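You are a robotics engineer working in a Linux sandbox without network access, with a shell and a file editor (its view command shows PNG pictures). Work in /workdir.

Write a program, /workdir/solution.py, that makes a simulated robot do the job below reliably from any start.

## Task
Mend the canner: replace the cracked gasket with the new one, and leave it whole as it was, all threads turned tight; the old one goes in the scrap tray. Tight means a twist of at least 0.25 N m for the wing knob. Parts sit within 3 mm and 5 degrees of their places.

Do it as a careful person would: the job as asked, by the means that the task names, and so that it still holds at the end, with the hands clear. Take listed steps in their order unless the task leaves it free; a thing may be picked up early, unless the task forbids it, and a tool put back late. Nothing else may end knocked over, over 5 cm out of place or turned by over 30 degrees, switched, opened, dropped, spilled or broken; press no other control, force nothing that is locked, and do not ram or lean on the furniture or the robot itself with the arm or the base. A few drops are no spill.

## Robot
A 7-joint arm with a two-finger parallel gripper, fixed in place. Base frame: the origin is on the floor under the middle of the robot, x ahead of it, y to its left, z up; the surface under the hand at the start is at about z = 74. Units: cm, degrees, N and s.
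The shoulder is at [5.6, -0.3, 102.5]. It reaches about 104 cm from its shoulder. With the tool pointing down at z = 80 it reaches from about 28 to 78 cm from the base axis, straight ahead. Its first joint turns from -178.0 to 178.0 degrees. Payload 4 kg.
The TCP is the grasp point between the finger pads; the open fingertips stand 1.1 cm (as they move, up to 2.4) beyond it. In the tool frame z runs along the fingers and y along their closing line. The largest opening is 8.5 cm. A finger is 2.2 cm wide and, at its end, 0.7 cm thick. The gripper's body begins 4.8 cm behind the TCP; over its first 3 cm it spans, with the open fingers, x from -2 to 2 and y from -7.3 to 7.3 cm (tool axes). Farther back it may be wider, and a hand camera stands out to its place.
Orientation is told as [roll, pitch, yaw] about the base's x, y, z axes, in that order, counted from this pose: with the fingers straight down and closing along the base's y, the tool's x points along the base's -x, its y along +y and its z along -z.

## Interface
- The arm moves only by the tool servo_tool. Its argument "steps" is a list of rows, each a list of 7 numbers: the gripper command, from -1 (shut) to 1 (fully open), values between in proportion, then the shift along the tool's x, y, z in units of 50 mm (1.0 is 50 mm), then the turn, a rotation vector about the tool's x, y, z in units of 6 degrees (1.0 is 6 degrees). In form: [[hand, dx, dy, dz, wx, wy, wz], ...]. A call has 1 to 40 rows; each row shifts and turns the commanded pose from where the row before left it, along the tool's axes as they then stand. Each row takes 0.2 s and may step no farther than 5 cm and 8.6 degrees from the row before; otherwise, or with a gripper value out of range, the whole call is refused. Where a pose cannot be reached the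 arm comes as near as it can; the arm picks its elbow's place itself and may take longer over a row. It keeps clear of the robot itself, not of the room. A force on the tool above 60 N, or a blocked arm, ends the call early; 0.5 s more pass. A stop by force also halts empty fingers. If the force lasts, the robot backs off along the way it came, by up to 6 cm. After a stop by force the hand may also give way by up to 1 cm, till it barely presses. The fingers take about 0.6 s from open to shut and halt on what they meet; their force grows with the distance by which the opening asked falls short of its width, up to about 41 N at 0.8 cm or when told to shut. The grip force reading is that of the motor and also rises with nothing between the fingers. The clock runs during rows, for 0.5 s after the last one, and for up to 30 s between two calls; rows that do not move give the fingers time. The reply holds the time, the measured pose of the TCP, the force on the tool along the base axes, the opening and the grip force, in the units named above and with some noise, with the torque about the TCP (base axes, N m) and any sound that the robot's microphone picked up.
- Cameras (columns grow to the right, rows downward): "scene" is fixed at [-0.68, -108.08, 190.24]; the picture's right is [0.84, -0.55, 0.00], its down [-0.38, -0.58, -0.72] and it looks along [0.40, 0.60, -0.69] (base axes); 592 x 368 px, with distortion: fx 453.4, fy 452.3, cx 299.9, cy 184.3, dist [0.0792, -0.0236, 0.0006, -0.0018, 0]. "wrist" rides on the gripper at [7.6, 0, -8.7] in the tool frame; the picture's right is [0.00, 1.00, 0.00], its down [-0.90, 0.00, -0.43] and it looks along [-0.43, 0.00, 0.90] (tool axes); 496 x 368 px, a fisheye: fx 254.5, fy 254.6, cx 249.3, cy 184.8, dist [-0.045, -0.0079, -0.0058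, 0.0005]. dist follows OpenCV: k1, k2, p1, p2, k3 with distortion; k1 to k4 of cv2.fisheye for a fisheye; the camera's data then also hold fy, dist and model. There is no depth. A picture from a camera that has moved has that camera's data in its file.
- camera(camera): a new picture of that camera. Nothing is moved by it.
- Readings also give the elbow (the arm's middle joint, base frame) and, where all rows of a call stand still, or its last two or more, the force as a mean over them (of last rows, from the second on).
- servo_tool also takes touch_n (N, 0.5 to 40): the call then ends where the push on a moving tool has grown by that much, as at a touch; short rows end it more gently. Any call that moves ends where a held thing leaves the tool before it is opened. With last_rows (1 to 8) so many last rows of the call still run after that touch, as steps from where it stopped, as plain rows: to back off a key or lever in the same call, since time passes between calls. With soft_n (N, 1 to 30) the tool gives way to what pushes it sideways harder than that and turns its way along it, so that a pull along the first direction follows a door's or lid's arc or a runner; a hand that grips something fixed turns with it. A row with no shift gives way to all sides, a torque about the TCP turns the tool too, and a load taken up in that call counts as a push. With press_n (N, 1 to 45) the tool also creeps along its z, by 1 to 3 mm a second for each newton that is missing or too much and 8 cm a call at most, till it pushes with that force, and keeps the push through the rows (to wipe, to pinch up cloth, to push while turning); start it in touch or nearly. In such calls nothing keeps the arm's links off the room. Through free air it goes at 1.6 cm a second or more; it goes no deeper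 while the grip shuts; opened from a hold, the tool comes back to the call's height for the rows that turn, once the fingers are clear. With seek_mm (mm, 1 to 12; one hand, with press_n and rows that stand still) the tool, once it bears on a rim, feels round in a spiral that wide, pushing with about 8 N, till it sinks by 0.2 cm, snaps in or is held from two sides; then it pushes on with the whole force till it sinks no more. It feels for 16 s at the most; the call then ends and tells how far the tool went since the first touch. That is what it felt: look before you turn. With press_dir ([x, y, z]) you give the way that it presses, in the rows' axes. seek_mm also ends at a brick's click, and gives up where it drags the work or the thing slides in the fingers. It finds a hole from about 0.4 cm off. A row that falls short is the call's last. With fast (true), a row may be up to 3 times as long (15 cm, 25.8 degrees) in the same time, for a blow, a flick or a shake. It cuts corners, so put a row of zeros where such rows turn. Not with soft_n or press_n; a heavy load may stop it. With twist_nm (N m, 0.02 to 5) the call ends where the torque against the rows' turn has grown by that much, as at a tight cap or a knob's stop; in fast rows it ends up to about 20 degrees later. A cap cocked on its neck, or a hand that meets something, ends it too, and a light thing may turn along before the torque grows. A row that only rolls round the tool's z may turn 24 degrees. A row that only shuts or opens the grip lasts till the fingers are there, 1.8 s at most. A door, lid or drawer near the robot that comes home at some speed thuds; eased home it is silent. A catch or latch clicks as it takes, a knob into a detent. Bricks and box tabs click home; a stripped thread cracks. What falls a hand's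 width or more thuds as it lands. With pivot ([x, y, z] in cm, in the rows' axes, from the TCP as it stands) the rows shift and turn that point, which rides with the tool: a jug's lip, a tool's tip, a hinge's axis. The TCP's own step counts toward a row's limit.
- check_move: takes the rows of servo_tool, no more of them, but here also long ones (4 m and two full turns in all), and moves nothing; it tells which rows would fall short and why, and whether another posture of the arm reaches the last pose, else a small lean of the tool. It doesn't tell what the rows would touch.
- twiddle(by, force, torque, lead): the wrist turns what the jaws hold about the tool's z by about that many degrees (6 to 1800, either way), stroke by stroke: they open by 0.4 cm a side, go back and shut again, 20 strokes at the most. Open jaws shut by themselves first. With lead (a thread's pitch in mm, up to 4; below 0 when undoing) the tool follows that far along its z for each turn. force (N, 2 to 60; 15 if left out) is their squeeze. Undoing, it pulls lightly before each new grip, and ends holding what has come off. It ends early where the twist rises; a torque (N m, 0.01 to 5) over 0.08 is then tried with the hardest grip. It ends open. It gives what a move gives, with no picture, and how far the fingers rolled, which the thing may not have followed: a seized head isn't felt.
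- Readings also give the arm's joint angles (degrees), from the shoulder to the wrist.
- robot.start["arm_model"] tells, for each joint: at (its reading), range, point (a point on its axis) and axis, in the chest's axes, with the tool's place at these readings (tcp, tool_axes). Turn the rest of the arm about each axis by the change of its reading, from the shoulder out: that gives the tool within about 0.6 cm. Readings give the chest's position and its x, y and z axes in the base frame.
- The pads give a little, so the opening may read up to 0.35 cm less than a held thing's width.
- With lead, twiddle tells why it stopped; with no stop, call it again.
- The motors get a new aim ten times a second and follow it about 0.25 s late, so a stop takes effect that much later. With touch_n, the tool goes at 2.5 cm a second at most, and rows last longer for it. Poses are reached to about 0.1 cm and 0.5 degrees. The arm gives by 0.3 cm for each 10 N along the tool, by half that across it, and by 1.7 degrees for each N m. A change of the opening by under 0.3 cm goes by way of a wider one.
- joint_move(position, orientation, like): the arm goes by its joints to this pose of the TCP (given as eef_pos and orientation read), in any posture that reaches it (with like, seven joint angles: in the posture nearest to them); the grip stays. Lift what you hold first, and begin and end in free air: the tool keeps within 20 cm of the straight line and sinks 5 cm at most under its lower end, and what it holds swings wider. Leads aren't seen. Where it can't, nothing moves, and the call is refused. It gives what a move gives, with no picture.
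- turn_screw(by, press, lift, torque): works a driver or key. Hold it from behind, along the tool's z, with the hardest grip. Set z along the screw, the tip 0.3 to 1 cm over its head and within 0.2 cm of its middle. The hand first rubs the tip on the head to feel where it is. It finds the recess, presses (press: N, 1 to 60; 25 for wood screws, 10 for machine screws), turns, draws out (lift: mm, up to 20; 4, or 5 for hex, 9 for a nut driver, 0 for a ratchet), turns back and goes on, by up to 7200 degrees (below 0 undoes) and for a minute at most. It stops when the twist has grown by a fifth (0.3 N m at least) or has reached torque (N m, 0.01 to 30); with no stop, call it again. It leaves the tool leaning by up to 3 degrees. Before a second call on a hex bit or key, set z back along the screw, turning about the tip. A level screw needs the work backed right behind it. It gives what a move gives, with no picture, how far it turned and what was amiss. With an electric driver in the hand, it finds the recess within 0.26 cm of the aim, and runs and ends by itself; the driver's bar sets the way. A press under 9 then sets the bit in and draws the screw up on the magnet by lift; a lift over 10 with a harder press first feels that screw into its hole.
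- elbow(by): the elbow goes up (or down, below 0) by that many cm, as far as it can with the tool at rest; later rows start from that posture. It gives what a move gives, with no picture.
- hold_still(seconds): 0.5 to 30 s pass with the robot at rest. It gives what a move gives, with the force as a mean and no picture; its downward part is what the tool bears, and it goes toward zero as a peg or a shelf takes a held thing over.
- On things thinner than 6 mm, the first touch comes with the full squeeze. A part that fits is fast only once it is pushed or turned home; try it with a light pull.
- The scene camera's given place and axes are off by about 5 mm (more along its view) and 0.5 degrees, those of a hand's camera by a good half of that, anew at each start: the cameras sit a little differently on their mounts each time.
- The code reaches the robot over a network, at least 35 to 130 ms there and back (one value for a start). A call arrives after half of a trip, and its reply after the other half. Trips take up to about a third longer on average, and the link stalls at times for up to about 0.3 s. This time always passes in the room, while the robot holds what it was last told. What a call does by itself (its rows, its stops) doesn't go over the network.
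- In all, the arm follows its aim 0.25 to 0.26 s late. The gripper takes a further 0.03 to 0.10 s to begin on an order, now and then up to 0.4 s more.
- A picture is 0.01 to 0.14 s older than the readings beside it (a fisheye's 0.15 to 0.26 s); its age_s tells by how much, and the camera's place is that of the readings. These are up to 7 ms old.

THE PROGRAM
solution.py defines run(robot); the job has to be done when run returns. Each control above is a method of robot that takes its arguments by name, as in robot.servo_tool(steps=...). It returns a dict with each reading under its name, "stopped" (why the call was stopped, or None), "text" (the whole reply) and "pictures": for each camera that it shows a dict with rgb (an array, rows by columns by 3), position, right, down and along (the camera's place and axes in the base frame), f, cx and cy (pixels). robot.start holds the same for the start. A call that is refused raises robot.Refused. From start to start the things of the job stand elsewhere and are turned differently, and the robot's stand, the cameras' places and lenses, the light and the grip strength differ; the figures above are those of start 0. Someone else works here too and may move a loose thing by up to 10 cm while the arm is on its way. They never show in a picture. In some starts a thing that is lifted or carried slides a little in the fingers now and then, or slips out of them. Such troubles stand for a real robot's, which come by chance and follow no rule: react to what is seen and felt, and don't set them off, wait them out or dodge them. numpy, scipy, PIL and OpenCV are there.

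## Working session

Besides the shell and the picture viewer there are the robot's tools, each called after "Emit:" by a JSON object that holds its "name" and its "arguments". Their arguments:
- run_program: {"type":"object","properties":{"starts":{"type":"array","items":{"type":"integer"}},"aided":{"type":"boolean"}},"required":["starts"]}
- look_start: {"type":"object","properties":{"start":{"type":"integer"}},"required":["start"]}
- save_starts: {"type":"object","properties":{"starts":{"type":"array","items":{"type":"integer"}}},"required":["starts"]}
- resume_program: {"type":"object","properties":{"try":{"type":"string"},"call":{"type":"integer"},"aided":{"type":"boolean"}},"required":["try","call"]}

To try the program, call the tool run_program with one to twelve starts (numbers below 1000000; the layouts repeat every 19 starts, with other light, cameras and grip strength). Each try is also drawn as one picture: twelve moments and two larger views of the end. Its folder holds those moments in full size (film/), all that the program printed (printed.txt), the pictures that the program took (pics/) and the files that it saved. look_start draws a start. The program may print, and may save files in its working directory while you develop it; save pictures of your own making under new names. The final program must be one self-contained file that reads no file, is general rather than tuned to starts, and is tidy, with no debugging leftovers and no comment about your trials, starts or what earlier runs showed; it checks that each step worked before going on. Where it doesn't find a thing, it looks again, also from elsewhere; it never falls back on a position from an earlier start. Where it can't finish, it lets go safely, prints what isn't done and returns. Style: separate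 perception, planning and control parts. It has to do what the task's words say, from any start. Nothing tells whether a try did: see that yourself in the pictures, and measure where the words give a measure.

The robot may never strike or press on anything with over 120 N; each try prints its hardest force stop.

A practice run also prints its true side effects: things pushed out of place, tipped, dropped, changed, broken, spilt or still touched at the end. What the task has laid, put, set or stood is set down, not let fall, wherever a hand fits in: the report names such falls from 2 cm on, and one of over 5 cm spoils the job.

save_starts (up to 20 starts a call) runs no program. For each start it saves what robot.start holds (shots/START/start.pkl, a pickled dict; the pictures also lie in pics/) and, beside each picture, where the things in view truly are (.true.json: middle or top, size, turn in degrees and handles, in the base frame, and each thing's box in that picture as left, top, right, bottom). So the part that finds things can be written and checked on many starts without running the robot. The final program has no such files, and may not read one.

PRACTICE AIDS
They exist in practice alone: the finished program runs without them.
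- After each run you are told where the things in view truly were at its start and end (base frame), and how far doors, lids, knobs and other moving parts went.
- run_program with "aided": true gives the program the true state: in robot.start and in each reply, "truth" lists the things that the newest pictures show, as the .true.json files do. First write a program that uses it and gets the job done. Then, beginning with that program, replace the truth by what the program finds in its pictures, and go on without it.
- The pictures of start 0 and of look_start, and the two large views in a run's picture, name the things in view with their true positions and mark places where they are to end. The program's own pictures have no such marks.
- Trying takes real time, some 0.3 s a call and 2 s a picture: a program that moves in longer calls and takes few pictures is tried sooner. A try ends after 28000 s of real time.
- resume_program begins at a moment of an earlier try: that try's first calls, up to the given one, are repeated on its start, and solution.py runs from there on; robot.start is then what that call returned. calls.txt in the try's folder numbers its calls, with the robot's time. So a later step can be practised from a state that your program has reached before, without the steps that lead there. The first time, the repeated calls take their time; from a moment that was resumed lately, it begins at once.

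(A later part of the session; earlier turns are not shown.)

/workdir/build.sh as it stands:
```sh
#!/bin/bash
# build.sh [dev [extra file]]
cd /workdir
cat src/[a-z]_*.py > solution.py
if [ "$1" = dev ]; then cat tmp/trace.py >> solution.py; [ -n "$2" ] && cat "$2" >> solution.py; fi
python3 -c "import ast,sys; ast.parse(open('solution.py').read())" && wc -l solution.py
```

Emit:
{"name": "run_program", "arguments": {"starts": [82,83,84,86,88,89,90,91], "aided": true}}

```text
start 82: the program ran to its end; ended at 1671 s after 606 calls; force stops 0; side effects: none; picture: runs/030_start82/film.png
truly, at the start (base frame, cm): canner pot middle [72.5, 12.9, 82.3], turned -102.0 degrees; gasket middle [40.6, 12.7, 74.6], turned -180.0 degrees; canner lid middle [72.5, 12.9, 92.9], turned -102.0 degrees; wing knob middle [84.1, 10.4, 91.0], turned -102.0 degrees; wing knob middle [67.0, 26.0, 91.0], turned -102.0 degrees; wing knob middle [62.0, 3.3, 91.0], turned -102.0 degrees; cracked gasket middle [71.0, 13.2, 88.1], turned -102.0 degrees; canner scrap top [41.6, -34.6, 74.4], turned -88.0 degrees
truly, at the end (base frame, cm): canner pot middle [45.2, 38.5, 82.3], turned -104.0 degrees; canner lid middle [45.2, 38.5, 93.0], turned -104.0 degrees; wing knob middle [56.8, 35.6, 91.0], turned 61.0 degrees; wing knob middle [40.0, 51.7, 91.0], turned -124.0 degrees; wing knob middle [34.5, 29.2, 91.0], turned -78.0 degrees; cracked gasket middle [41.9, -34.8, 75.0], turned 113.0 degrees; canner scrap top [41.5, -34.6, 74.4], turned -88.0 degrees
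The gasket is replaced, the knobs are tight and the canner is back in its place.

start 83: the program ran to its end; ended at 1561 s after 617 calls; force stops 0; side effects: none; picture: runs/030_start83/film.png
truly, at the start (base frame, cm): canner pot middle [75.7, -0.7, 82.3], turned -78.0 degrees; gasket middle [39.8, 18.6, 74.6], turned 141.0 degrees; canner lid middle [75.8, -0.7, 92.9], turned -78.0 degrees; wing knob middle [87.3, 1.8, 91.0], turned -78.0 degrees; wing knob middle [65.2, 8.9, 91.0], turned -78.0 degrees; wing knob middle [70.2, -13.8, 91.0], turned -78.0 degrees; cracked gasket middle [74.3, -1.1, 88.1], turned -78.0 degrees; canner scrap top [49.2, -48.2, 74.4], turned -85.0 degrees
truly, at the end (base frame, cm): canner pot middle [55.3, -12.2, 82.3], turned -79.0 degrees; gasket middle [53.9, -12.5, 88.1], turned 81.0 degrees; canner lid middle [55.3, -12.1, 92.9], turned -79.0 degrees; wing knob middle [67.0, -9.9, 91.0], turned 78.0 degrees; wing knob middle [45.1, -2.4, 91.0], turned 102.0 degrees; wing knob middle [49.5, -25.1, 91.0], turned 38.0 degrees; cracked gasket middle [49.3, -48.1, 75.0], turned -122.0 degrees; canner scrap top [49.3, -48.2, 74.4], turned -85.0 degrees; scrap tray middle [49.3, -48.2, 75.1], turned -85.0 degrees
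The gasket is replaced, the knobs are tight and the canner is back in its place.

start 84: the program ran to its end; ended at 1689 s after 621 calls; force stops 0; side effects: none; picture: runs/030_start84/film.png
truly, at the start (base frame, cm): canner pot middle [70.5, -3.0, 82.3], turned -110.0 degrees; gasket middle [37.5, 12.1, 74.6], turned 176.0 degrees; canner lid middle [70.6, -3.0, 92.9], turned -110.0 degrees; wing knob middle [81.7, -7.1, 91.0], turned -110.0 degrees; wing knob middle [66.9, 10.8, 91.0], turned -110.0 degrees; wing knob middle [58.8, -11.0, 91.0], turned -110.0 degrees; cracked gasket middle [69.1, -2.4, 88.1], turned -110.0 degrees; canner scrap top [38.5, -51.5, 74.4], turned -91.0 degrees
truly, at the end (base frame, cm): canner pot middle [57.6, -7.4, 82.3], turned -111.0 degrees; gasket middle [56.1, -7.0, 88.1], turned 116.0 degrees; canner lid middle [57.7, -7.4, 92.9], turned -111.0 degrees; wing knob middle [68.7, -11.7, 91.0], turned 32.0 degrees; wing knob middle [54.1, 6.3, 91.0], turned -73.0 degrees; wing knob middle [45.8, -15.3, 91.0], turned -62.0 degrees; cracked gasket middle [38.8, -51.5, 75.0], turned -164.0 degrees; canner scrap top [38.6, -51.6, 74.4], turned -91.0 degrees
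The gasket is replaced, the knobs are tight and the canner is back in its place.

start 86: the program ran to its end; ended at 1034 s after 419 calls; force stops 0; side effects: none; picture: runs/030_start86/film.png
truly, at the start (base frame, cm): canner pot middle [70.2, -1.8, 82.3], turned -60.0 degrees; gasket middle [41.2, 33.1, 74.6], turned -163.0 degrees; canner lid middle [70.2, -1.7, 92.9], turned -60.0 degrees; wing knob middle [80.5, 4.2, 91.0], turned -60.0 degrees; wing knob middle [57.3, 4.2, 91.0], turned -60.0 degrees; wing knob middle [68.9, -15.9, 91.0], turned -60.0 degrees; cracked gasket middle [68.9, -2.5, 88.1], turned -60.0 degrees; canner scrap top [40.6, -41.0, 74.4], turned -97.0 degrees
truly, at the end (base frame, cm): canner pot middle [55.6, -10.5, 82.3], turned -80.0 degrees; gasket middle [54.2, -10.7, 88.1], turned 155.0 degrees; canner lid middle [55.6, -10.4, 92.9], turned -80.0 degrees; wing knob middle [69.0, 3.1, 75.4], turned -157.0 degrees; wing knob middle [34.1, 13.0, 75.4], turned 7.0 degrees; wing knob middle [31.9, -19.0, 75.4], turned -39.0 degrees; cracked gasket middle [40.6, -41.1, 75.0], turned -54.0 degrees; canner scrap top [40.6, -41.0, 74.4], turned -97.0 degrees
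Stopped: the arm can't reach a place. Not done: screw the knobs back on.

start 88: the program ran to its end; ended at 1525 s after 577 calls; force stops 0; side effects: none; picture: runs/030_start88/film.png
truly, at the start (base frame, cm): canner pot middle [69.3, 3.5, 82.3], turned -85.0 degrees; gasket middle [38.2, 7.3, 74.6], turned -72.0 degrees; canner lid middle [69.3, 3.6, 92.9], turned -85.0 degrees; wing knob middle [81.1, 4.7, 91.0], turned -85.0 degrees; wing knob middle [60.0, 14.3, 91.0], turned -85.0 degrees; wing knob middle [62.2, -8.8, 91.0], turned -85.0 degrees; cracked gasket middle [67.8, 3.4, 88.1], turned -85.0 degrees; canner scrap top [41.0, -46.2, 74.4], turned -108.0 degrees
truly, at the end (base frame, cm): canner pot middle [54.7, -15.1, 82.3], turned -87.0 degrees; canner lid middle [54.8, -15.1, 92.9], turned -87.0 degrees; wing knob middle [66.6, -14.5, 91.0], turned -110.0 degrees; wing knob middle [45.9, -3.9, 91.0], turned 103.0 degrees; wing knob middle [47.1, -27.1, 91.0], turned 26.0 degrees; cracked gasket middle [41.0, -46.3, 75.0], turned -56.0 degrees; canner scrap top [41.0, -46.2, 74.4], turned -108.0 degrees; scrap tray middle [41.0, -46.2, 75.1], turned -108.0 degrees
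The gasket is replaced, the knobs are tight and the canner is back in its place.

start 89: the program ran to its end; ended at 1809 s after 663 calls; force stops 0; side effects: none; picture: runs/030_start89/film.png
truly, at the start (base frame, cm): canner pot middle [68.5, -20.8, 82.3], turned -95.0 degrees; gasket middle [38.2, -11.2, 74.6], turned -73.0 degrees; canner lid middle [68.6, -20.7, 92.9], turned -95.0 degrees; wing knob middle [80.4, -21.8, 91.0], turned -95.0 degrees; wing knob middle [61.4, -8.5, 91.0], turned -95.0 degrees; wing knob middle [59.4, -31.6, 91.0], turned -95.0 degrees; cracked gasket middle [67.1, -20.6, 88.1], turned -95.0 degrees; canner scrap top [44.5, -61.7, 74.4], turned -104.0 degrees
truly, at the end (base frame, cm): canner pot middle [55.2, 11.1, 82.3], turned -91.0 degrees; gasket middle [53.7, 11.1, 88.1], turned -75.0 degrees; canner lid middle [55.2, 11.2, 92.9], turned -91.0 degrees; wing knob middle [67.1, 10.9, 91.0], turned 175.0 degrees; wing knob middle [47.3, 22.9, 91.0], turned 122.0 degrees; wing knob middle [46.7, -0.3, 91.0], turned 66.0 degrees; cracked gasket middle [45.0, -61.8, 75.0], turned 3.0 degrees; canner scrap top [44.5, -61.8, 74.4], turned -104.0 degrees
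The gasket is replaced, the knobs are tight and the canner is back in its place.

start 90: the program ran to its end; ended at 1588 s after 580 calls; force stops 0; side effects: none; picture: runs/030_start90/film.png
truly, at the start (base frame, cm): canner pot middle [73.0, -1.6, 82.3], turned -74.0 degrees; gasket middle [41.1, 8.4, 74.6], turned -91.0 degrees; canner lid middle [73.1, -1.6, 92.9], turned -74.0 degrees; wing knob middle [84.5, 1.6, 91.0], turned -74.0 degrees; wing knob middle [62.0, 7.4, 91.0], turned -74.0 degrees; wing knob middle [68.3, -15.0, 91.0], turned -74.0 degrees; cracked gasket middle [71.6, -2.0, 88.1], turned -74.0 degrees; canner scrap top [44.9, -41.3, 74.4], turned -86.0 degrees
truly, at the end (base frame, cm): canner pot middle [59.3, -9.9, 82.3], turned -54.0 degrees; gasket middle [58.0, -10.8, 88.1], turned -72.0 degrees; canner lid middle [59.2, -9.9, 93.0], turned -54.0 degrees; wing knob middle [68.9, -3.0, 91.0], turned 42.0 degrees; wing knob middle [57.4, 33.1, 75.2], turned 124.0 degrees; wing knob middle [35.9, -23.0, 75.4], turned -22.0 degrees; cracked gasket middle [45.0, -41.4, 75.0], turned -4.0 degrees
Stopped: a pose is out of the arm's reach. Not done: screw the knobs back on.
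The hand couldn't withdraw: a pose is out of the arm's reach.

start 91: the program ran to its end; ended at 1181 s after 455 calls; force stops 0; side effects: none; picture: runs/030_start91/film.png
truly, at the start (base frame, cm): canner pot middle [73.5, -13.5, 82.3], turned -113.0 degrees; gasket middle [40.5, -1.3, 74.6], turned 103.0 degrees; canner lid middle [73.5, -13.5, 92.9], turned -113.0 degrees; wing knob middle [84.4, -18.2, 91.0], turned -113.0 degrees; wing knob middle [70.5, 0.4, 91.0], turned -113.0 degrees; wing knob middle [61.3, -20.9, 91.0], turned -113.0 degrees; cracked gasket middle [72.1, -12.9, 88.1], turned -113.0 degrees; canner scrap top [40.3, -50.3, 74.4], turned -82.0 degrees
truly, at the end (base frame, cm): canner pot middle [55.4, 22.2, 82.3], turned -113.0 degrees; gasket middle [53.9, 22.8, 88.1], turned 53.0 degrees; canner lid middle [55.4, 22.3, 92.9], turned -113.0 degrees; wing knob middle [65.5, 25.7, 75.4], turned 92.0 degrees; wing knob middle [30.0, 21.1, 75.4], turned -112.0 degrees; wing knob middle [48.3, -19.0, 75.4], turned 158.0 degrees; cracked gasket middle [40.5, -50.2, 75.0], turned 24.0 degrees; canner scrap top [40.3, -50.3, 74.4], turned -82.0 degrees
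Stopped: the hand can't get at the first knob. Not done: screw the knobs back on.
```

```bash
cd /workdir && ./build.sh && python3 tmp/ev.py 030 40 | grep -v "TILT\|! bring\|! put:" | cut -c1-190
```

```text
2189 solution.py
== 030_start82
    put the old ga 332 < look_at_load inf
    lay the new ga 352 < take False
    lay the new ga 402 < look_at_load 0.46
    lay the new ga 407 < set_down 0.67
    screw the knob 447 < look_at_load inf
    screw the knob 448 < start_thread False
    screw the knob 452 < look_at_load inf
    screw the knob 454 < set_down 1.63
    screw the knob 455 < put False
    screw the knob 457 < look_at_load inf
    screw the knob 459 < set_down 1.60
    screw the knob 522 < look_at_load 0.45
    screw the knob 527 < set_down 0.61
    screw the knob 606 END left [] t 1670.7 calls 606 pics 111
== 030_start83
    set the lid as 267 < look_at_load 0.46
    lay the new ga 364 < look_at_load inf
    lay the new ga 369 < set_down 0.83
    lay the new ga 370 < put False
    lay the new ga 372 < look_at_load 0.77
    screw the knob 443 < look_at_load inf
    screw the knob 444 < start_thread False
    screw the knob 447 < look_at_load 0.88
    screw the knob 449 < set_down 1.81
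    screw the knob 450 < put False
    screw the knob 454 < set_down 1.82
    screw the knob 525 < look_at_load 0.47
    screw the knob 527 < set_down 0.66
    screw the knob 534 < start_thread False
    screw the knob 540 < set_down 0.64
    screw the knob 541 #541 se2 press_n=8 seek_mm=6 tSTOP<stopped in row 2: it sank and bears again, or is held from two sides; the c>
    screw the knob 617 END left [] t 1560.6 calls 617 pics 101
== 030_start84
    lay the new ga 375 < set_down 0.46
    screw the knob 435 #435 se6 t=1113.9 p=[69.99,13.STOP<stopped in row 6: the held thing left the tool; the commanded pose is now t>
    screw the knob 435 ! take_knob: Dropped
    screw the knob 512 < set_down 0.79
    screw the knob 553 < take False
    screw the knob 621 END left [] t 1688.5 calls 621 pics 114
== 030_start86
    lay the new ga 353 < set_down 0.64
    screw the knob 411 < look_at_load inf
    screw the knob 412 < start_thread False
    screw the knob 414 #414 se36 t=1019.1 SHORT<row 22 (row 22: joint 7 at its end (1 is at the shoulder); short by 0.6 cm and 5.0 degrees)> j=
    screw the knob 415 #415 se17 t=1020.1 SHORT<row 2 (row 2: joint 6, 7 at its end (1 is at the shoulder); short by 0.4 cm and 4.0 degrees)> j
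    screw the knob 416 #416 se16 t=1021.2 SHORT<row 2 (row 2: joint 6, 7 at its end (1 is at the shoulder); short by 0.5 cm and 5.0 degrees)> j
    screw the knob 416 ! put_away: Trouble the arm can't reach a place
    screw the knob 416 ! fit_knobs: Trouble the arm can't reach a place
    screw the knob 419 #419 se10 t=1034.1 SHORT<row 6 (row 6: joint 6, 7 at its end (1 is at the shoulder); short by 2.0 cm and 0.0 degrees)> j
    screw the knob 419 END left ['screw the knobs back on'] t 1034.1 calls 419 pics 80
== 030_start88
    lay the new ga 361 < set_down 0.68
    screw the knob 404 < look_at_load inf
    screw the knob 405 < start_thread False
    screw the knob 408 < look_at_load inf
    screw the knob 410 < set_down 1.49
    screw the knob 411 < put False
    screw the knob 413 < look_at_load inf
    screw the knob 415 < set_down 1.52
    screw the knob 481 < look_at_load 0.53
    screw the knob 486 < set_down 0.67
    screw the knob 493 < start_thread False
    screw the knob 499 < set_down 0.66
    screw the knob 577 END left [] t 1525.1 calls 577 pics 97
== 030_start89
    set the lid as 269 < look_at_load 0.95
    lay the new ga 403 < set_down 0.61
    put the lid ba 440 #440 se29 t=1166.8 p=[62.88,-2STOP<stopped in row 11: the held thing left the tool; the commanded pose is now > NEW {'stopped in row 11', 'heard'}
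    put the lid ba 440 ! lower_lid: Dropped
    screw the knob 485 < look_at_load inf
    screw the knob 486 < start_thread False
    screw the knob 489 < look_at_load inf
    screw the knob 491 < set_down 1.78
    screw the knob 492 < put False
    screw the knob 494 < look_at_load 0.81
    screw the knob 496 < set_down 1.77
    screw the knob 517 #517 se2 press_n=8 seek_mm=6 tSTOP<stopped in row 2: it sank and bears again, or is held from two sides; the c> NEW {'the tool went since the first touch'}
    screw the knob 560 < look_at_load inf
    screw the knob 561 < start_thread False
    screw the knob 564 < look_at_load inf
    screw the knob 567 < set_down 0.74
    screw the knob 663 END left [] t 1808.8 calls 663 pics 126
== 030_start90
    set the lid as 262 #262 se29 t=673.0 p=[58.3,-9.4STOP<stopped in row 8: the held thing left the tool; the commanded pose is now t> NEW {'stopped in row 8'}
    set the lid as 262 ! put_away: Dropped
    lay the new ga 397 < set_down 0.69
    screw the knob 436 #436 se40 t=1115.3 p=[33.94,-1STOP<stopped in row 11: the held thing left the tool; the commanded pose is now > NEW {'stopped in row 11'}
    screw the knob 436 ! start_thread: Dropped
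    screw the knob 546 #546 se34 t=1489.8 p=[38.27,26STOP<stopped in row 11: the held thing left the tool; the commanded pose is now > NEW {'heard'}
    screw the knob 546 ! start_thread: Dropped
    screw the knob 579 #579 se28 touch_n=4.0 t=1585.6 SHORT<row 14 (row 14: joint 4, 7 at its end (1 is at the shoulder); short by 1.2 cm and 0
    screw the knob 579 ! put_awkwardly: FellShort a pose is out of the arm's reach
    screw the knob 579 ! right_knob: FellShort a pose is out of the arm's reach
    screw the knob 579 ! take_knob: FellShort a pose is out of the arm's reach
    screw the knob 579 ! fit_knobs: FellShort a pose is out of the arm's reach
    screw the knob 580 #580 se33 touch_n=4 t=1587.6 SHORT<row 4 (row 4: joint 4, 7 at its end (1 is at the shoulder); short by 0.6 cm and 0.0 d
    screw the knob 580 ! withdraw: FellShort a pose is out of the arm's reach
    screw the knob 580 END left ['screw the knobs back on'] t 1587.6 calls 580 pics 115
== 030_start91
    set the lid as 269 #269 se27 t=688.0 p=[57.07,16.STOP<stopped in row 10: the held thing left the tool; the commanded pose is now > NEW {'stopped in row 10'}
    set the lid as 269 ! put_away: Dropped
    put the old ga 346 < look_at_load 0.53
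    lay the new ga 394 < look_at_load 0.37
    lay the new ga 399 < set_down 0.61
    screw the knob 441 < look_at_load inf
    screw the knob 442 < start_thread False
    screw the knob 443 #443 se5 t=1132.6 p=[66.32,18.STOP<stopped in row 5: the held thing left the tool; the commanded pose is now t> NEW {'heard'}
    screw the knob 443 ! lift: Dropped
    screw the knob 454 ! plan_awkward_grip: Trouble the hand can't get at the first knob
    screw the knob 454 ! right_knob: Trouble the hand can't get at the first knob
    screw the knob 454 ! take_knob: Trouble the hand can't get at the first knob
    screw the knob 454 ! fit_knobs: Trouble the hand can't get at the first knob
    screw the knob 455 END left ['screw the knobs back on'] t 1180.5 calls 455 pics 93
```

```bash
cd /workdir && grep -v "TRUE\|= search\|fit_outline" runs/030_start86/log.txt | tail -34 | cut -c1-290; echo; grep -v "= search\|fit_outline\|TRUE" runs/030_start90/log.txt | tail -62 | cut -c1-290 | grep -v "fit_knob\|v[0-9]*  $"
```

```text
    < take True
    #408 se5 t=1001.4 p=[42.65,11.16,78.18] o=[0.0,-0.2,-46.0] F=[-0.6,-0.3,0.4] T=[0.0,-0.01,0.03] w=0.6 g=43.3 j=[4,36,-19,118,23,29,95] 
SAGGED first knob 1.4917620280228916 0.6
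  < take_knob True
  > lift 2.00
    #409 se5 t=1003.0 p=[42.61,11.13,80.11] o=[0.1,-0.2,-46.0] F=[0.1,-0.2,0.2] T=[0.01,-0.01,0.03] w=0.6 g=43.0 j=[2,34,-20,117,22,32,96] 
  > start_thread feel=False
    > bring [67.3,-8.64,91.1,91.79,0.,0.]
      #410 se33 t=1010.3 p=[67.41,-8.69,94.68] o=[0.0,-0.5,-87.8] F=[-0.9,-0.6,-1.5] mF=[-0.75,-0.75,-1.57] T=[-0.07,0.02,0.01] w=0.6 g=43.3 j=[-13,48,-14,52,11,81,95] 
      > look_at_load
        #411 v80  
        = fit_knob [v80] -> [[67.34,-7.95,91.99,91.48,-0.3,-0.01] 0.37] 
      < look_at_load inf
      #412 se5 touch_n=4.0 t=1011.7 p=[67.41,-8.69,94.68] o=[0.0,-0.4,-87.8] F=[-0.4,-1.1,0.2] T=[-0.03,0.05,-0.04] w=0.6 g=43.2 j=[-13,48,-14,52,11,81,95] STOP<stopped in row 3: the force on the tool changed by as much as was asked; th> NEW {'stopped in row 3'}
  < start_thread False
  > lift 2.00
    #413 se5 t=1013.3 p=[67.42,-8.5,96.71] o=[0.1,-0.3,-87.8] F=[1.0,-0.4,0.1] T=[0.02,0.0,-0.01] w=0.6 g=43.3 j=[-13,48,-14,49,10,84,95] 
  > put_away
    = plan_knob_rest first knob [67.3,-8.64,89.6,0.,0.,0.] -> [70.,5.,74.,225.,0.,0.] 
    > put [70.,5.,74.,225.,0.,0.] earliest=0.80
      > bring [70.,5.,75.,225.,0.,0.] hover=2.50
        #414 se36 t=1019.1 p=[69.51,2.8,98.64] o=[0.1,-0.2,22.9] F=[-0.8,0.5,-0.9] T=[-0.02,0.01,0.01] w=0.6 g=43.6 SHORT<row 22 (row 22: joint 7 at its end (1 is at the shoulder); short by 0.6 cm and 5.0 degrees)> j=[-14,70,-100,39,85,112,175] 
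        #415 se17 t=1020.1 p=[69.29,3.11,98.56] o=[-0.2,-0.5,24.7] F=[0.3,0.4,0.0] T=[0.03,0.02,0.01] w=0.6 g=43.8 SHORT<row 2 (row 2: joint 6, 7 at its end (1 is at the shoulder); short by 0.4 cm and 4.0 degrees)> j=[-13,75,-115,41,99,118,175] 
        #416 se16 t=1021.2 p=[69.16,3.26,98.54] o=[-0.2,-0.9,25.6] F=[0.6,-0.6,-0.1] T=[0.01,0.01,-0.02] w=0.6 g=43.1 SHORT<row 2 (row 2: joint 6, 7 at its end (1 is at the shoulder); short by 0.5 cm and 5.0 degrees)> j=[-13,75,-115,42,99,117,175] 
      ! bring: Trouble the arm can't reach a place
    ! put: Trouble the arm can't reach a place
  ! put_away: Trouble the arm can't reach a place
! fit_knobs: Trouble the arm can't reach a place
> withdraw
  #417 se40 touch_n=4 t=1029.4 p=[69.13,3.22,80.98] o=[-0.3,-0.5,25.4] F=[-1.4,0.4,0.6] T=[-0.11,0.08,-0.07] w=0.6 g=43.7 j=[-21,83,-92,59,85,95,167] STOP<stopped in row 38: the force on the tool changed by as much as was asked; t> NEW {'stopped in row 38'}
  > let_go 3.10
    #418 se7 t=1031.6 p=[69.04,3.17,85.48] o=[-0.1,-0.9,25.4] F=[0.7,-0.2,-0.2] T=[0.02,0.0,0.04] w=3.06 g=0.0 j=[-21,79,-94,57,83,98,168] 
  #419 se10 t=1034.1 p=[68.89,2.99,104.33] o=[-1.7,-4.7,25.1] F=[0.4,-0.5,-0.5] T=[-0.03,-0.01,0.01] w=3.06 g=0.1 SHORT<row 6 (row 6: joint 6, 7 at its end (1 is at the shoulder); short by 2.0 cm and 0.0 degrees)> j=[-14,69,-115,42,97,117,175] 
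END left ['screw the knobs back on'] t 1034.1 calls 419 pics 80

  ! start_thread: Dropped 
  > lose_load
    > let_go 4.50
      #547 se7 t=1492.2 p=[38.2,26.53,103.34] o=[0.0,0.0,160.5] F=[-0.2,-0.3,1.1] T=[0.0,-0.01,0.03] w=4.48 g=0.0 j=[76,20,51,91,-16,76,-42] 
  > take_knob second knob
    > right_knob second knob
      > locate second knob [0]
        #548 se19 t=1496.6 p=[38.04,26.59,82.88] o=[-0.2,-0.1,-140.9] F=[0.1,-0.5,0.7] mF=[0.62,0.16,-0.15] T=[0.01,0.02,-0.02] w=8.49 g=0.0 j=[61,34,31,111,-25,42,24] 
        #550 se11 t=1499.7 p=[38.1,26.58,111.83] o=[-0.2,-0.1,-140.9] F=[0.3,1.1,0.5] mF=[-0.35,0.27,0.56] T=[0.0,-0.03,0.0] w=8.49 g=0.0 j=[68,16,40,78,-10,90,10] 
        #551 jo0 t=1503.3 p=[46.01,31.01,119.99] o=[-0.1,25.2,-180.0] F=[0.6,0.7,-0.7] T=[0.0,0.01,-0.03] w=8.49 g=0.1 j=[54,13,8,68,17,81,-47] 
        #553 jo0 t=1506.7 p=[46.0,10.0,120.05] o=[-0.2,24.9,179.9] F=[-0.2,-0.6,-0.2] T=[-0.02,0.04,0.03] w=8.49 g=0.1 j=[-3,-3,-21,86,7,73,-19] 
        #555 jo0 t=1509.8 p=[45.99,-11.03,120.02] o=[-0.1,25.0,-179.9] F=[0.9,0.1,0.5] T=[0.0,0.03,0.0] w=8.49 g=0.1 j=[-32,-3,-9,86,-10,74,24] 
        #557 jo0 t=1511.8 p=[45.99,-32.01,119.98] o=[0.0,24.9,-179.8] F=[0.3,0.4,0.1] T=[-0.02,-0.05,0.01] w=8.49 g=0.1 j=[-53,15,-5,66,-18,82,49] 
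        #559 se1 t=1518.8 p=[45.98,-31.98,120.01] o=[0.1,24.9,-179.8] F=[-0.6,-0.3,-0.5] mF=[0.12,-0.21,0.2] T=[-0.01,-0.01,-0.01] w=8.49 g=0.0 j=[-53,15,-5,66,-17,82,49] 
        #560 jo0 t=1522.8 p=[37.0,15.62,112.03] o=[0.1,0.1,-128.6] F=[0.4,0.3,0.0] T=[-0.01,-0.04,0.05] w=8.49 g=0.0 j=[17,5,-10,88,1,87,24] 
        #561 se11 t=1525.6 p=[36.99,15.57,84.65] o=[0.0,0.1,-128.7] F=[0.0,-0.6,0.3] mF=[0.09,-0.27,-0.36] T=[0.02,-0.01,0.01] w=8.49 g=0.0 j=[19,24,-9,121,6,36,18] 
      < locate [37.13,15.71,75.76,13.71,120.31,31.16]
      = plan_knob_grip second knob -> None 
      > locate second knob [-90 0 90]
        #563 se11 t=1530.8 p=[37.13,15.72,84.76] o=[-0.1,0.1,-153.2] F=[0.7,0.4,0.3] mF=[-0.3,-0.14,-0.22] T=[-0.01,0.03,0.0] w=8.49 g=0.0 j=[24,23,-3,121,2,36,-2] 
        #565 se7 t=1533.0 p=[37.18,15.68,84.8] o=[-0.1,0.0,-63.2] F=[-0.3,0.0,0.3] mF=[0.0,-0.34,0.46] T=[0.01,-0.01,-0.02] w=8.49 g=0.0 j=[-18,43,-68,120,51,55,38] 
        #567 el0 by=20 t=1535.9 p=[37.15,15.69,84.78] o=[-0.1,0.0,-63.3] F=[0.3,-0.4,-0.4] T=[-0.02,-0.02,0.0] w=8.49 g=0.1 SHORT<row 1> j=[21,24,-8,121,5,36,85] 
        #568 se12 t=1539.3 p=[37.12,15.66,84.78] o=[0.0,0.0,116.5] F=[0.0,-0.3,-0.1] mF=[-0.18,0.37,0.36] T=[0.03,-0.01,-0.04] w=8.49 g=0.0 j=[73,37,67,123,-45,51,-42] 
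      < locate [37.15,15.69,75.71,17.68,117.37,33.87]
      = plan_knob_grip second knob -> None 
      = plan_awkward_grip second knob [] -> [[[38.24,11.77,107.,105.26,33.77,9.21] [38.24,11.77,79.96,105.26,33.77,9.21] [37.56,14.26,76.27,105.26,33.77,9.21]] 4.93] 
      > take_awkwardly second knob [[38.24,11.77,107.,105.26,33.77,9.21] [38.24,11.77,79.96,105.26,33.77,9.21] [37.56,14.26,76.27,105.26,33.77,9.21]] 4.93
        > close_in [[38.24,11.77,107.,105.26,33.77,9.21] [38.24,11.77,79.96,105.26,33.77,9.21] [37.56,14.26,76.27,105.26,33.77,9.21]] 6.23
          #570 el0 by=20 t=1545.2 p=[37.11,15.67,84.76] o=[0.0,0.0,116.5] F=[0.2,-0.7,-0.6] T=[0.03,-0.03,-0.02] w=8.49 g=0.1 SHORT<row 1> j=[52,25,33,122,-22,39,-67] 
          #571 se18 t=1549.4 p=[38.21,11.8,107.0] o=[0.0,-34.9,105.5] F=[0.7,-0.7,-0.3] mF=[0.06,-0.15,0.37] T=[-0.01,0.0,-0.01] w=6.29 g=0.1 j=[31,14,49,102,-38,92,-49] 
          #572 se40 touch_n=6 t=1561.0 p=[38.26,11.72,79.87] o=[0.1,-34.9,105.5] F=[-0.5,-0.7,0.2] T=[0.02,-0.03,0.0] w=6.29 g=0.1 j=[19,45,39,122,-63,67,-8] 
          #573 se9 touch_n=6 t=1563.7 p=[37.62,14.16,76.15] o=[0.1,-34.9,105.5] F=[0.6,0.9,-0.1] T=[-0.01,0.0,0.0] w=6.29 g=0.1 j=[21,50,36,124,-71,64,-3] 
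          #574 se1 t=1564.5 p=[37.6,14.29,76.33] o=[0.0,-34.9,105.0] F=[0.4,0.5,1.1] T=[0.02,0.01,0.0] w=6.29 g=0.0 j=[21,50,36,124,-71,64,-4] 
          #575 se1 t=1565.3 p=[37.59,14.28,76.32] o=[0.0,-34.9,105.0] F=[0.3,-0.2,0.1] T=[0.0,0.03,-0.01] w=6.29 g=0.2 j=[21,50,36,124,-71,64,-4] 
        < close_in True
        #576 se1 t=1566.8 p=[37.6,14.22,76.37] o=[0.0,-34.8,105.4] F=[-0.2,-1.9,3.0] mF=[0.16,-1.17,2.73] T=[-0.02,0.03,0.02] w=5.0 g=28.9 j=[21,50,36,124,-71,64,-4] 
        #577 se26 t=1572.7 p=[38.23,11.81,106.89] o=[-0.1,-34.9,105.5] F=[0.1,0.6,-0.7] mF=[-0.15,-0.55,-0.38] T=[-0.01,-0.06,0.03] w=5.0 g=28.8 j=[32,14,50,102,-38,92,-49] 
      < take_awkwardly True
      = plan_righting second knob [37.78,13.29,106.23,17.87,117.41,34.09] [38.23,11.81,106.89,105.47,33.66,9.22] 4.93 -> [[46.,20.,107.,231.45,46.92,-37.39] [46.,20.,76.13,231.45,46.92,-37.39] [46.,20.,76.13,231.45,46.92,-37.39]] 
      > put_awkwardly [[46.,20.,107.,231.45,46.92,-37.39] [46.,20.,76.13,231.45,46.92,-37.39] [46.,20.,76.13,231.45,46.92,-37.39]]
        #578 se29 t=1579.1 p=[46.04,19.91,106.83] o=[0.1,59.9,-128.6] F=[0.5,-0.2,-1.0] mF=[0.08,-0.13,-0.35] T=[0.02,0.0,0.02] w=5.0 g=28.7 j=[33,1,36,134,-90,45,125] 
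        #579 se28 touch_n=4.0 t=1585.6 p=[46.12,19.94,92.6] o=[0.1,59.9,-128.1] F=[-0.3,1.0,0.4] T=[0.01,0.01,0.01] w=5.0 g=28.9 SHORT<row 14 (row 14: joint 4, 7 at its end (1 is at the shoulder); short by 1.2 cm and 0.0 degrees)> j=[-6,29,-5,145,-124,54,176] 
      ! put_awkwardly: FellShort a pose is out of the arm's reach
    ! right_knob: FellShort a pose is out of the arm's reach
  ! take_knob: FellShort a pose is out of the arm's reach
> withdraw
  #580 se33 touch_n=4 t=1587.6 p=[46.34,19.87,91.19] o=[-1.1,59.7,-129.2] F=[0.3,-0.1,-1.1] T=[-0.01,0.04,-0.02] w=0.01 g=20.7 SHORT<row 4 (row 4: joint 4, 7 at its end (1 is at the shoulder); short by 0.6 cm and 0.0 degrees)> heard=thud j=[-1,32,3,145,-123,59,176] 
! withdraw: FellShort a pose is out of the arm's reach
END left ['screw the knobs back on'] t 1587.6 calls 580 pics 115
```

```bash
cd /workdir && sed -n '/^def plan_rest/,/^def ring_grips/p' src/e_plan.py; grep -v "= search\|fit_outline" runs/030_start91/log.txt | tail -52 | cut -c1-230 | head -24
```

```text
def plan_rest(scene, name, yaws, near, spacing=1):
    """A free place on the table for the lid or a gasket, and its cost."""
    kind = kind_of(name)
    poses = scene.places(TABLE, yaws, (33, 66 if kind == "lid" else 72), 11.0, spacing)
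    room = np.min([scene.room(kind, raised(poses, dz), (name,)) for dz in (0, RIM_HEIGHT - 1.5)], axis=0)
    cost = (0.1 * gap(poses, near) + 0.03 * np.abs(poses[:, 3] - near[3]) + 3 * shortfall(room, 3.5)
            + 1.5 * shortfall(scene.footing(poses), 14) + excess(gap(poses, SHOULDER), 62))
    return cheapest(poses, cost, room > 1.0)


def plan_lid_rest(scene, spacing=1):
    pot = unwound(scene.things["pot"], scene.things["lid"][3])
    return plan_rest(scene, "lid", pot[3] + np.array([0, -30, 30, 60]), pot, spacing)


def plan_knob_rest(scene, name, near):
    """A free place on the table for a knob, with its wings turned so that the hand fits in."""
    poses = scene.places(TABLE, (0, 45, 90, 135), (31, 66), 4.5)
    poses[:, 3] = facing(poses, poses[:, 3])
    room = np.minimum(scene.room("knob", poses, (name,)), scene.room("hand", raised(poses, KNOB_GRIP), (name,)))
    cost = 0.15 * gap(poses, near) + 2 * shortfall(room, 4.5) + shortfall(scene.footing(poses), 10)
    return cheapest(poses, cost, room > 1.0)[0]


def plan_slide(scene, goal):
    """Poses along which the canner can be slid to the goal, or None."""
    start, own = scene.things["pot"], ("pot", "lid")
    needed = min(1.5, scene.room("pot", np.array([start, goal]), own).min() - 0.4)
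    offsets = np.arange(-12, 13, 4)
    for detour in sorted(box(offsets, offsets, (0,)), key=np.linalg.norm):
        via = (start + goal) / 2 + np.concatenate([detour, np.zeros(3)])
        poses = np.vstack([line(start, via), line(via, goal)])
        if (gap(via, SHOULDER) <= max(gap(start, SHOULDER), gap(goal, SHOULDER))
                and scene.footing(poses).min() > 9 and scene.room("pot", poses, own).min() >= needed):
            return [via, goal]
    return None


def plan_work_place(scene):
    """A pose of the canner at which the hand can turn all three knobs and that leaves room for the lid."""
    home = scene.things["pot"]
    poses = scene.places(RIM, home[3] + np.arange(-60, 61, 20), (38, 60), 13.5)
    studs = discs_at("pot", poses)[:, :3]
    farthest, nearest = gap(studs, SHOULDER).max(axis=1), gap(studs, SHOULDER).min(axis=1)
    room, sweep = scene.room("pot", poses, ("pot", "lid")), scene.to_strangers(studs).min(axis=1)
    cost = (0.3 * gap(poses, home) + 0.08 * np.abs(poses[:, 3] - home[3]) + 2 * excess(farthest, 63.5)
            + 2 * shortfall(room, 3) + shortfall(sweep, 14) + shortfall(nearest, 35))
    open_ = (farthest < 66.5) & (nearest > 31) & (room > 1.2) & (sweep > 12)
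    best, best_cost = None, np.inf
    while open_.any() and cost[open_].min() < best_cost:
        pose, own_cost = cheapest(poses, cost, open_)
        open_ &= (gap(poses, pose) > 2.1) | (np.abs(poses[:, 3] - pose[3]) > 21)
        total = own_cost + plan_lid_rest(scene.imagining({"pot": pose}), spacing=2)[1]
        if total < best_cost and plan_slide(scene, pose):
            best, best_cost = pose, total
    return best


def plan_gasket_rest(scene):
    """A place for the new gasket that leaves a work place for the canner, or None."""
    name = "new gasket"
    work = plan_work_place(scene.imagining({name: None}))
    if work is None:
        return None
    lid = plan_lid_rest(scene.imagining({name: None, "pot": work}))[0]
    reserved = {"work pot": work, "passing pot": (work + scene.things["pot"]) / 2, "resting lid": lid}
    return plan_rest(scene.imagining(reserved), name, (0,), scene.things[name])[0]


def ring_grips(scene, name, ring):
      #440 se31 t=1129.6 p=[66.61,17.74,94.97] o=[-0.2,-0.7,-63.6] F=[3.0,-2.6,2.5] mF=[2.49,-1.46,3.28] T=[-0.06,-0.04,-0.01] w=0.59 g=32.6 j=[22,50,16,48,-12,84,106] 
      > look_at_load
        #441 v88  
           TRUE pot(54.1,22.9,74.0,-112) gask(54.0,22.8,87.5,53) lid(54.1,23.0,88.7,-112) knob(66.5,17.8,90.5,-62) knob(30.0,21.1,74.0,-112) knob(48.3,-19.0,74.0,158) old(40.5,-50.2,74.4,24)
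        = fit_knob [v88] -> [[66.16,18.49,92.35,117.68,-0.38,-0.13] 0.33] 
      < look_at_load inf
      #442 se5 touch_n=4.0 t=1131.0 p=[66.61,17.75,94.97] o=[0.0,-0.9,-63.6] F=[2.9,-0.4,-0.2] T=[-0.05,-0.02,0.0] w=0.59 g=31.9 j=[22,49,16,48,-11,83,106] STOP<stopped in row 3: the force on the tool changed by as much as was ask
         TRUE pot(54.1,22.9,74.0,-112) gask(54.0,22.8,87.5,53) lid(54.1,23.0,88.7,-112) knob(66.5,17.8,90.5,-62) knob(30.0,21.1,74.0,-112) knob(48.3,-19.0,74.0,158) old(40.5,-50.2,74.4,24)
  < start_thread False
  > lift 2.00
    #443 se5 t=1132.6 p=[66.32,18.03,96.56] o=[-0.7,-0.6,-63.6] F=[-0.3,0.5,0.0] T=[0.0,0.01,0.05] w=0.0 g=27.5 heard=thud j=[22,49,16,46,-11,87,105] STOP<stopped in row 5: the held thing left the tool; the commanded pose is now t
       TRUE pot(54.0,22.8,74.0,-113) gask(53.9,22.8,87.5,53) lid(54.0,22.9,88.7,-113) knob(65.2,26.3,74.1,81,T24) knob(30.0,21.1,74.0,-112) knob(48.3,-19.0,74.0,158) old(40.5,-50.2,74.4,24)
  ! lift: Dropped 
  > lose_load
    > let_go 4.50
      #444 se7 t=1134.9 p=[66.37,17.93,100.98] o=[-0.7,-0.6,-63.6] F=[0.2,-0.1,0.3] T=[0.03,-0.01,0.0] w=4.56 g=0.0 j=[21,49,15,37,-11,95,104] 
  > take_knob first knob
    > right_knob first knob
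      > locate first knob [0]
        #445 se32 t=1141.9 p=[66.32,18.07,97.73] o=[0.2,-0.1,-163.3] F=[0.3,0.5,-0.4] mF=[-0.11,-0.1,0.21] T=[-0.02,0.0,-0.03] w=8.53 g=0.1 j=[27,50,31,45,-23,90,11] 
        #446 v89  
           TRUE pot(54.0,22.8,74.0,-113) gask(53.9,22.8,87.5,53) lid(54.0,22.9,88.7,-113) knob(65.5,25.7,74.0,92) knob(30.0,21.1,74.0,-112) knob(48.3,-19.0,74.0,158) old(40.5,-50.2,74.4,24)
        = fit_knob [v89] -> [[65.73,17.13,74.83,-89.79,-32.,-17.86] 0.21] (2.4s)
        = fit_knob [v89] -> [[67.7,19.38,91.48,142.04,-94.6,56.23] 0.36] (2.5s)
```

```bash
cd /workdir; ls; wc -l src/*; cat src/h_knobs.py
```

```text
build.sh
pics
runs
shots
solution.py
src
src_020
src_023
src_025
src_028
start0
tmp
   166 src/a_common.py
   137 src/b_view.py
   129 src/c_fit.py
   387 src/d_things.py
   342 src/e_plan.py
   174 src/e_right.py
   163 src/f_arm.py
   302 src/g_bench.py
   111 src/h_knobs.py
   278 src/i_job.py
  2189 total


# =============================================================================
# Control: the wing knobs
# =============================================================================

STROKE_OPENING = 6.4        # the fingers pass round the wings
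STROKE_FROM, STROKE_TO = 90, 270    # the hand's yaw, counted from the arm's direction
SNUG, TIGHT, PROOF = 0.15, 0.40, 0.32   # N m: for running down, for tightening and for checking
THREAD_TURNS = (STUD_TOP - 0.1 - KNOB_SEAT) / PITCH


class Stud:
    """Runs a wing knob up and down one stud, half a turn at a stroke."""

    def __init__(self, bench, place):
        self.bench, self.arm = bench, bench.arm
        self.place = pose_at(place, KNOB_SEAT)
        self.low, self.high = azimuth(place) + STROKE_FROM, azimuth(place) + STROKE_TO

    def _reach_round_knob(self, middle):
        """Finds the seated knob and puts the open fingers beside its hub, at a yaw near middle."""
        yaw = facing(self.place, self.bench.things["pot"][3], middle=middle)
        hand = pose_at(self.place, KNOB_SEAT + KNOB_GRIP, yaw)
        for attempt in attempts(4, "the hand can't get at a knob"):
            self.bench.go(turned(raised(hand, HOVER), 30 * (attempt % 2)), STROKE_OPENING)
            knob = find_standing_knob(self.arm.look(), self.place, 0.3)
            if knob is not None:
                hand = pose_at(knob, hand[2], facing(knob, knob[3], middle=middle))
                if self.bench.close_in([raised(hand, HOVER), hand], STROKE_OPENING):
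                    return

    def _is_on_thread(self):
        """Pulls lightly at the knob in the fingers."""
        for _ in range(6):
            self.arm.run(self.arm.motion().up(0.15).wait().wait())
            if self.arm.pull > 2.0:
                return True
        return False

    def _regrip(self, axis, rise, yaw):
        """Opens the fingers and swings them round the wings to the start of a stroke."""
        motion = self.arm.motion().fingers(STROKE_OPENING)
        level = pose_at(axis, KNOB_SEAT + KNOB_GRIP + rise, motion.pose[3])
        self.arm.run(motion.by(level - motion.pose).roll(yaw - level[3]))

    def unscrew(self):
        """Ends with the knob in the fingers, off the thread. Returns its pose."""
        self._reach_round_knob(middle=STROKE_FROM + 45)
        axis, turns = self.arm.aim, 0.0
        for stroke in attempts(24, "a knob won't come off its stud"):
            angle = self.high - self.arm.aim[3]
            self.arm.run(self.arm.motion().fingers(SHUT).roll(angle, 22.5 if stroke else 9.0))
            if self.arm.opening < 0.4:
                raise Trouble("the fingers have missed a knob")
            turns += angle / 360
            if turns > THREAD_TURNS - 2.5 and not self._is_on_thread():
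                return raised(self.arm.pose, -KNOB_GRIP)
            self._regrip(axis, PITCH * min(turns, THREAD_TURNS), self.low)

    def start_thread(self, feel):
        """Sets the knob in the fingers on the stud and turns it. Tells whether the thread has taken."""
        bench, arm = self.bench, self.arm
        angle = 280 if feel else 200
        skew = bench.load_pose[3] - arm.pose[3]
        bench.bring(pose_at(self.place, STUD_TOP + 0.5, (self.low + self.high + angle) / 2 + skew))
        if not bench.holds_well:
            return False
        bench.set_down(STUD_TOP)
        if feel:
            arm.run(arm.motion().wait().wait(), press_n=8, seek_mm=6)
        knob, hand = bench.load_pose, arm.aim
        motion = arm.motion()
        for part in np.linspace(0, angle, angle // 8 + 1)[1:]:
            motion.step(carried(hand, pose_at(knob, 0), pose_at(knob, 0, -part)))
        arm.run(motion, press_n=4)
        if not self._is_on_thread():
            return False
        self.place, bench.load = pose_at(bench.load_pose, KNOB_SEAT), None
        return True

    def run_down(self):
        """Turns the started knob till it is snug."""
        turns = 0.5
        for _ in attempts(24, "a knob won't come down to its seat"):
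            start = self.high + 20 - (self.high + 20 - self.arm.pose[3]) % 180
            self._regrip(self.place, PITCH * max(THREAD_TURNS - turns, 0), start)
            pace = 22.5 if turns < THREAD_TURNS - 1.0 else 8.0
            resisted = self.arm.run(self.arm.motion().fingers(SHUT).roll(self.low - start, pace), twist_nm=SNUG)
            turns += (start - self.arm.pose[3]) / 360
            if resisted and turns > THREAD_TURNS - 1.5:
                return self.bench.let_go(STROKE_OPENING)

    def _withstands(self, twist):
        """Turns the gripped knob on by small steps. Tells whether the wrist comes to read this twist."""
        for _ in range(16):
            self.arm.run(self.arm.motion().roll(-1.5).wait().wait())
            if self.arm.twist > twist:
                return True
        return False

    def tighten(self):
        for _ in attempts(7, "a knob doesn't get tight"):
            self._reach_round_knob(middle=STROKE_TO - 60)
            self.arm.fingers(SHUT)
            gripped = self.arm.opening > HUB_RADIUS
            stalled = gripped and self.arm.run(self.arm.motion().roll(-80, 4.0), twist_nm=TIGHT)
            tight = stalled and self._withstands(PROOF)
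            self.bench.let_go(STROKE_OPENING)
            if tight:
                return
```

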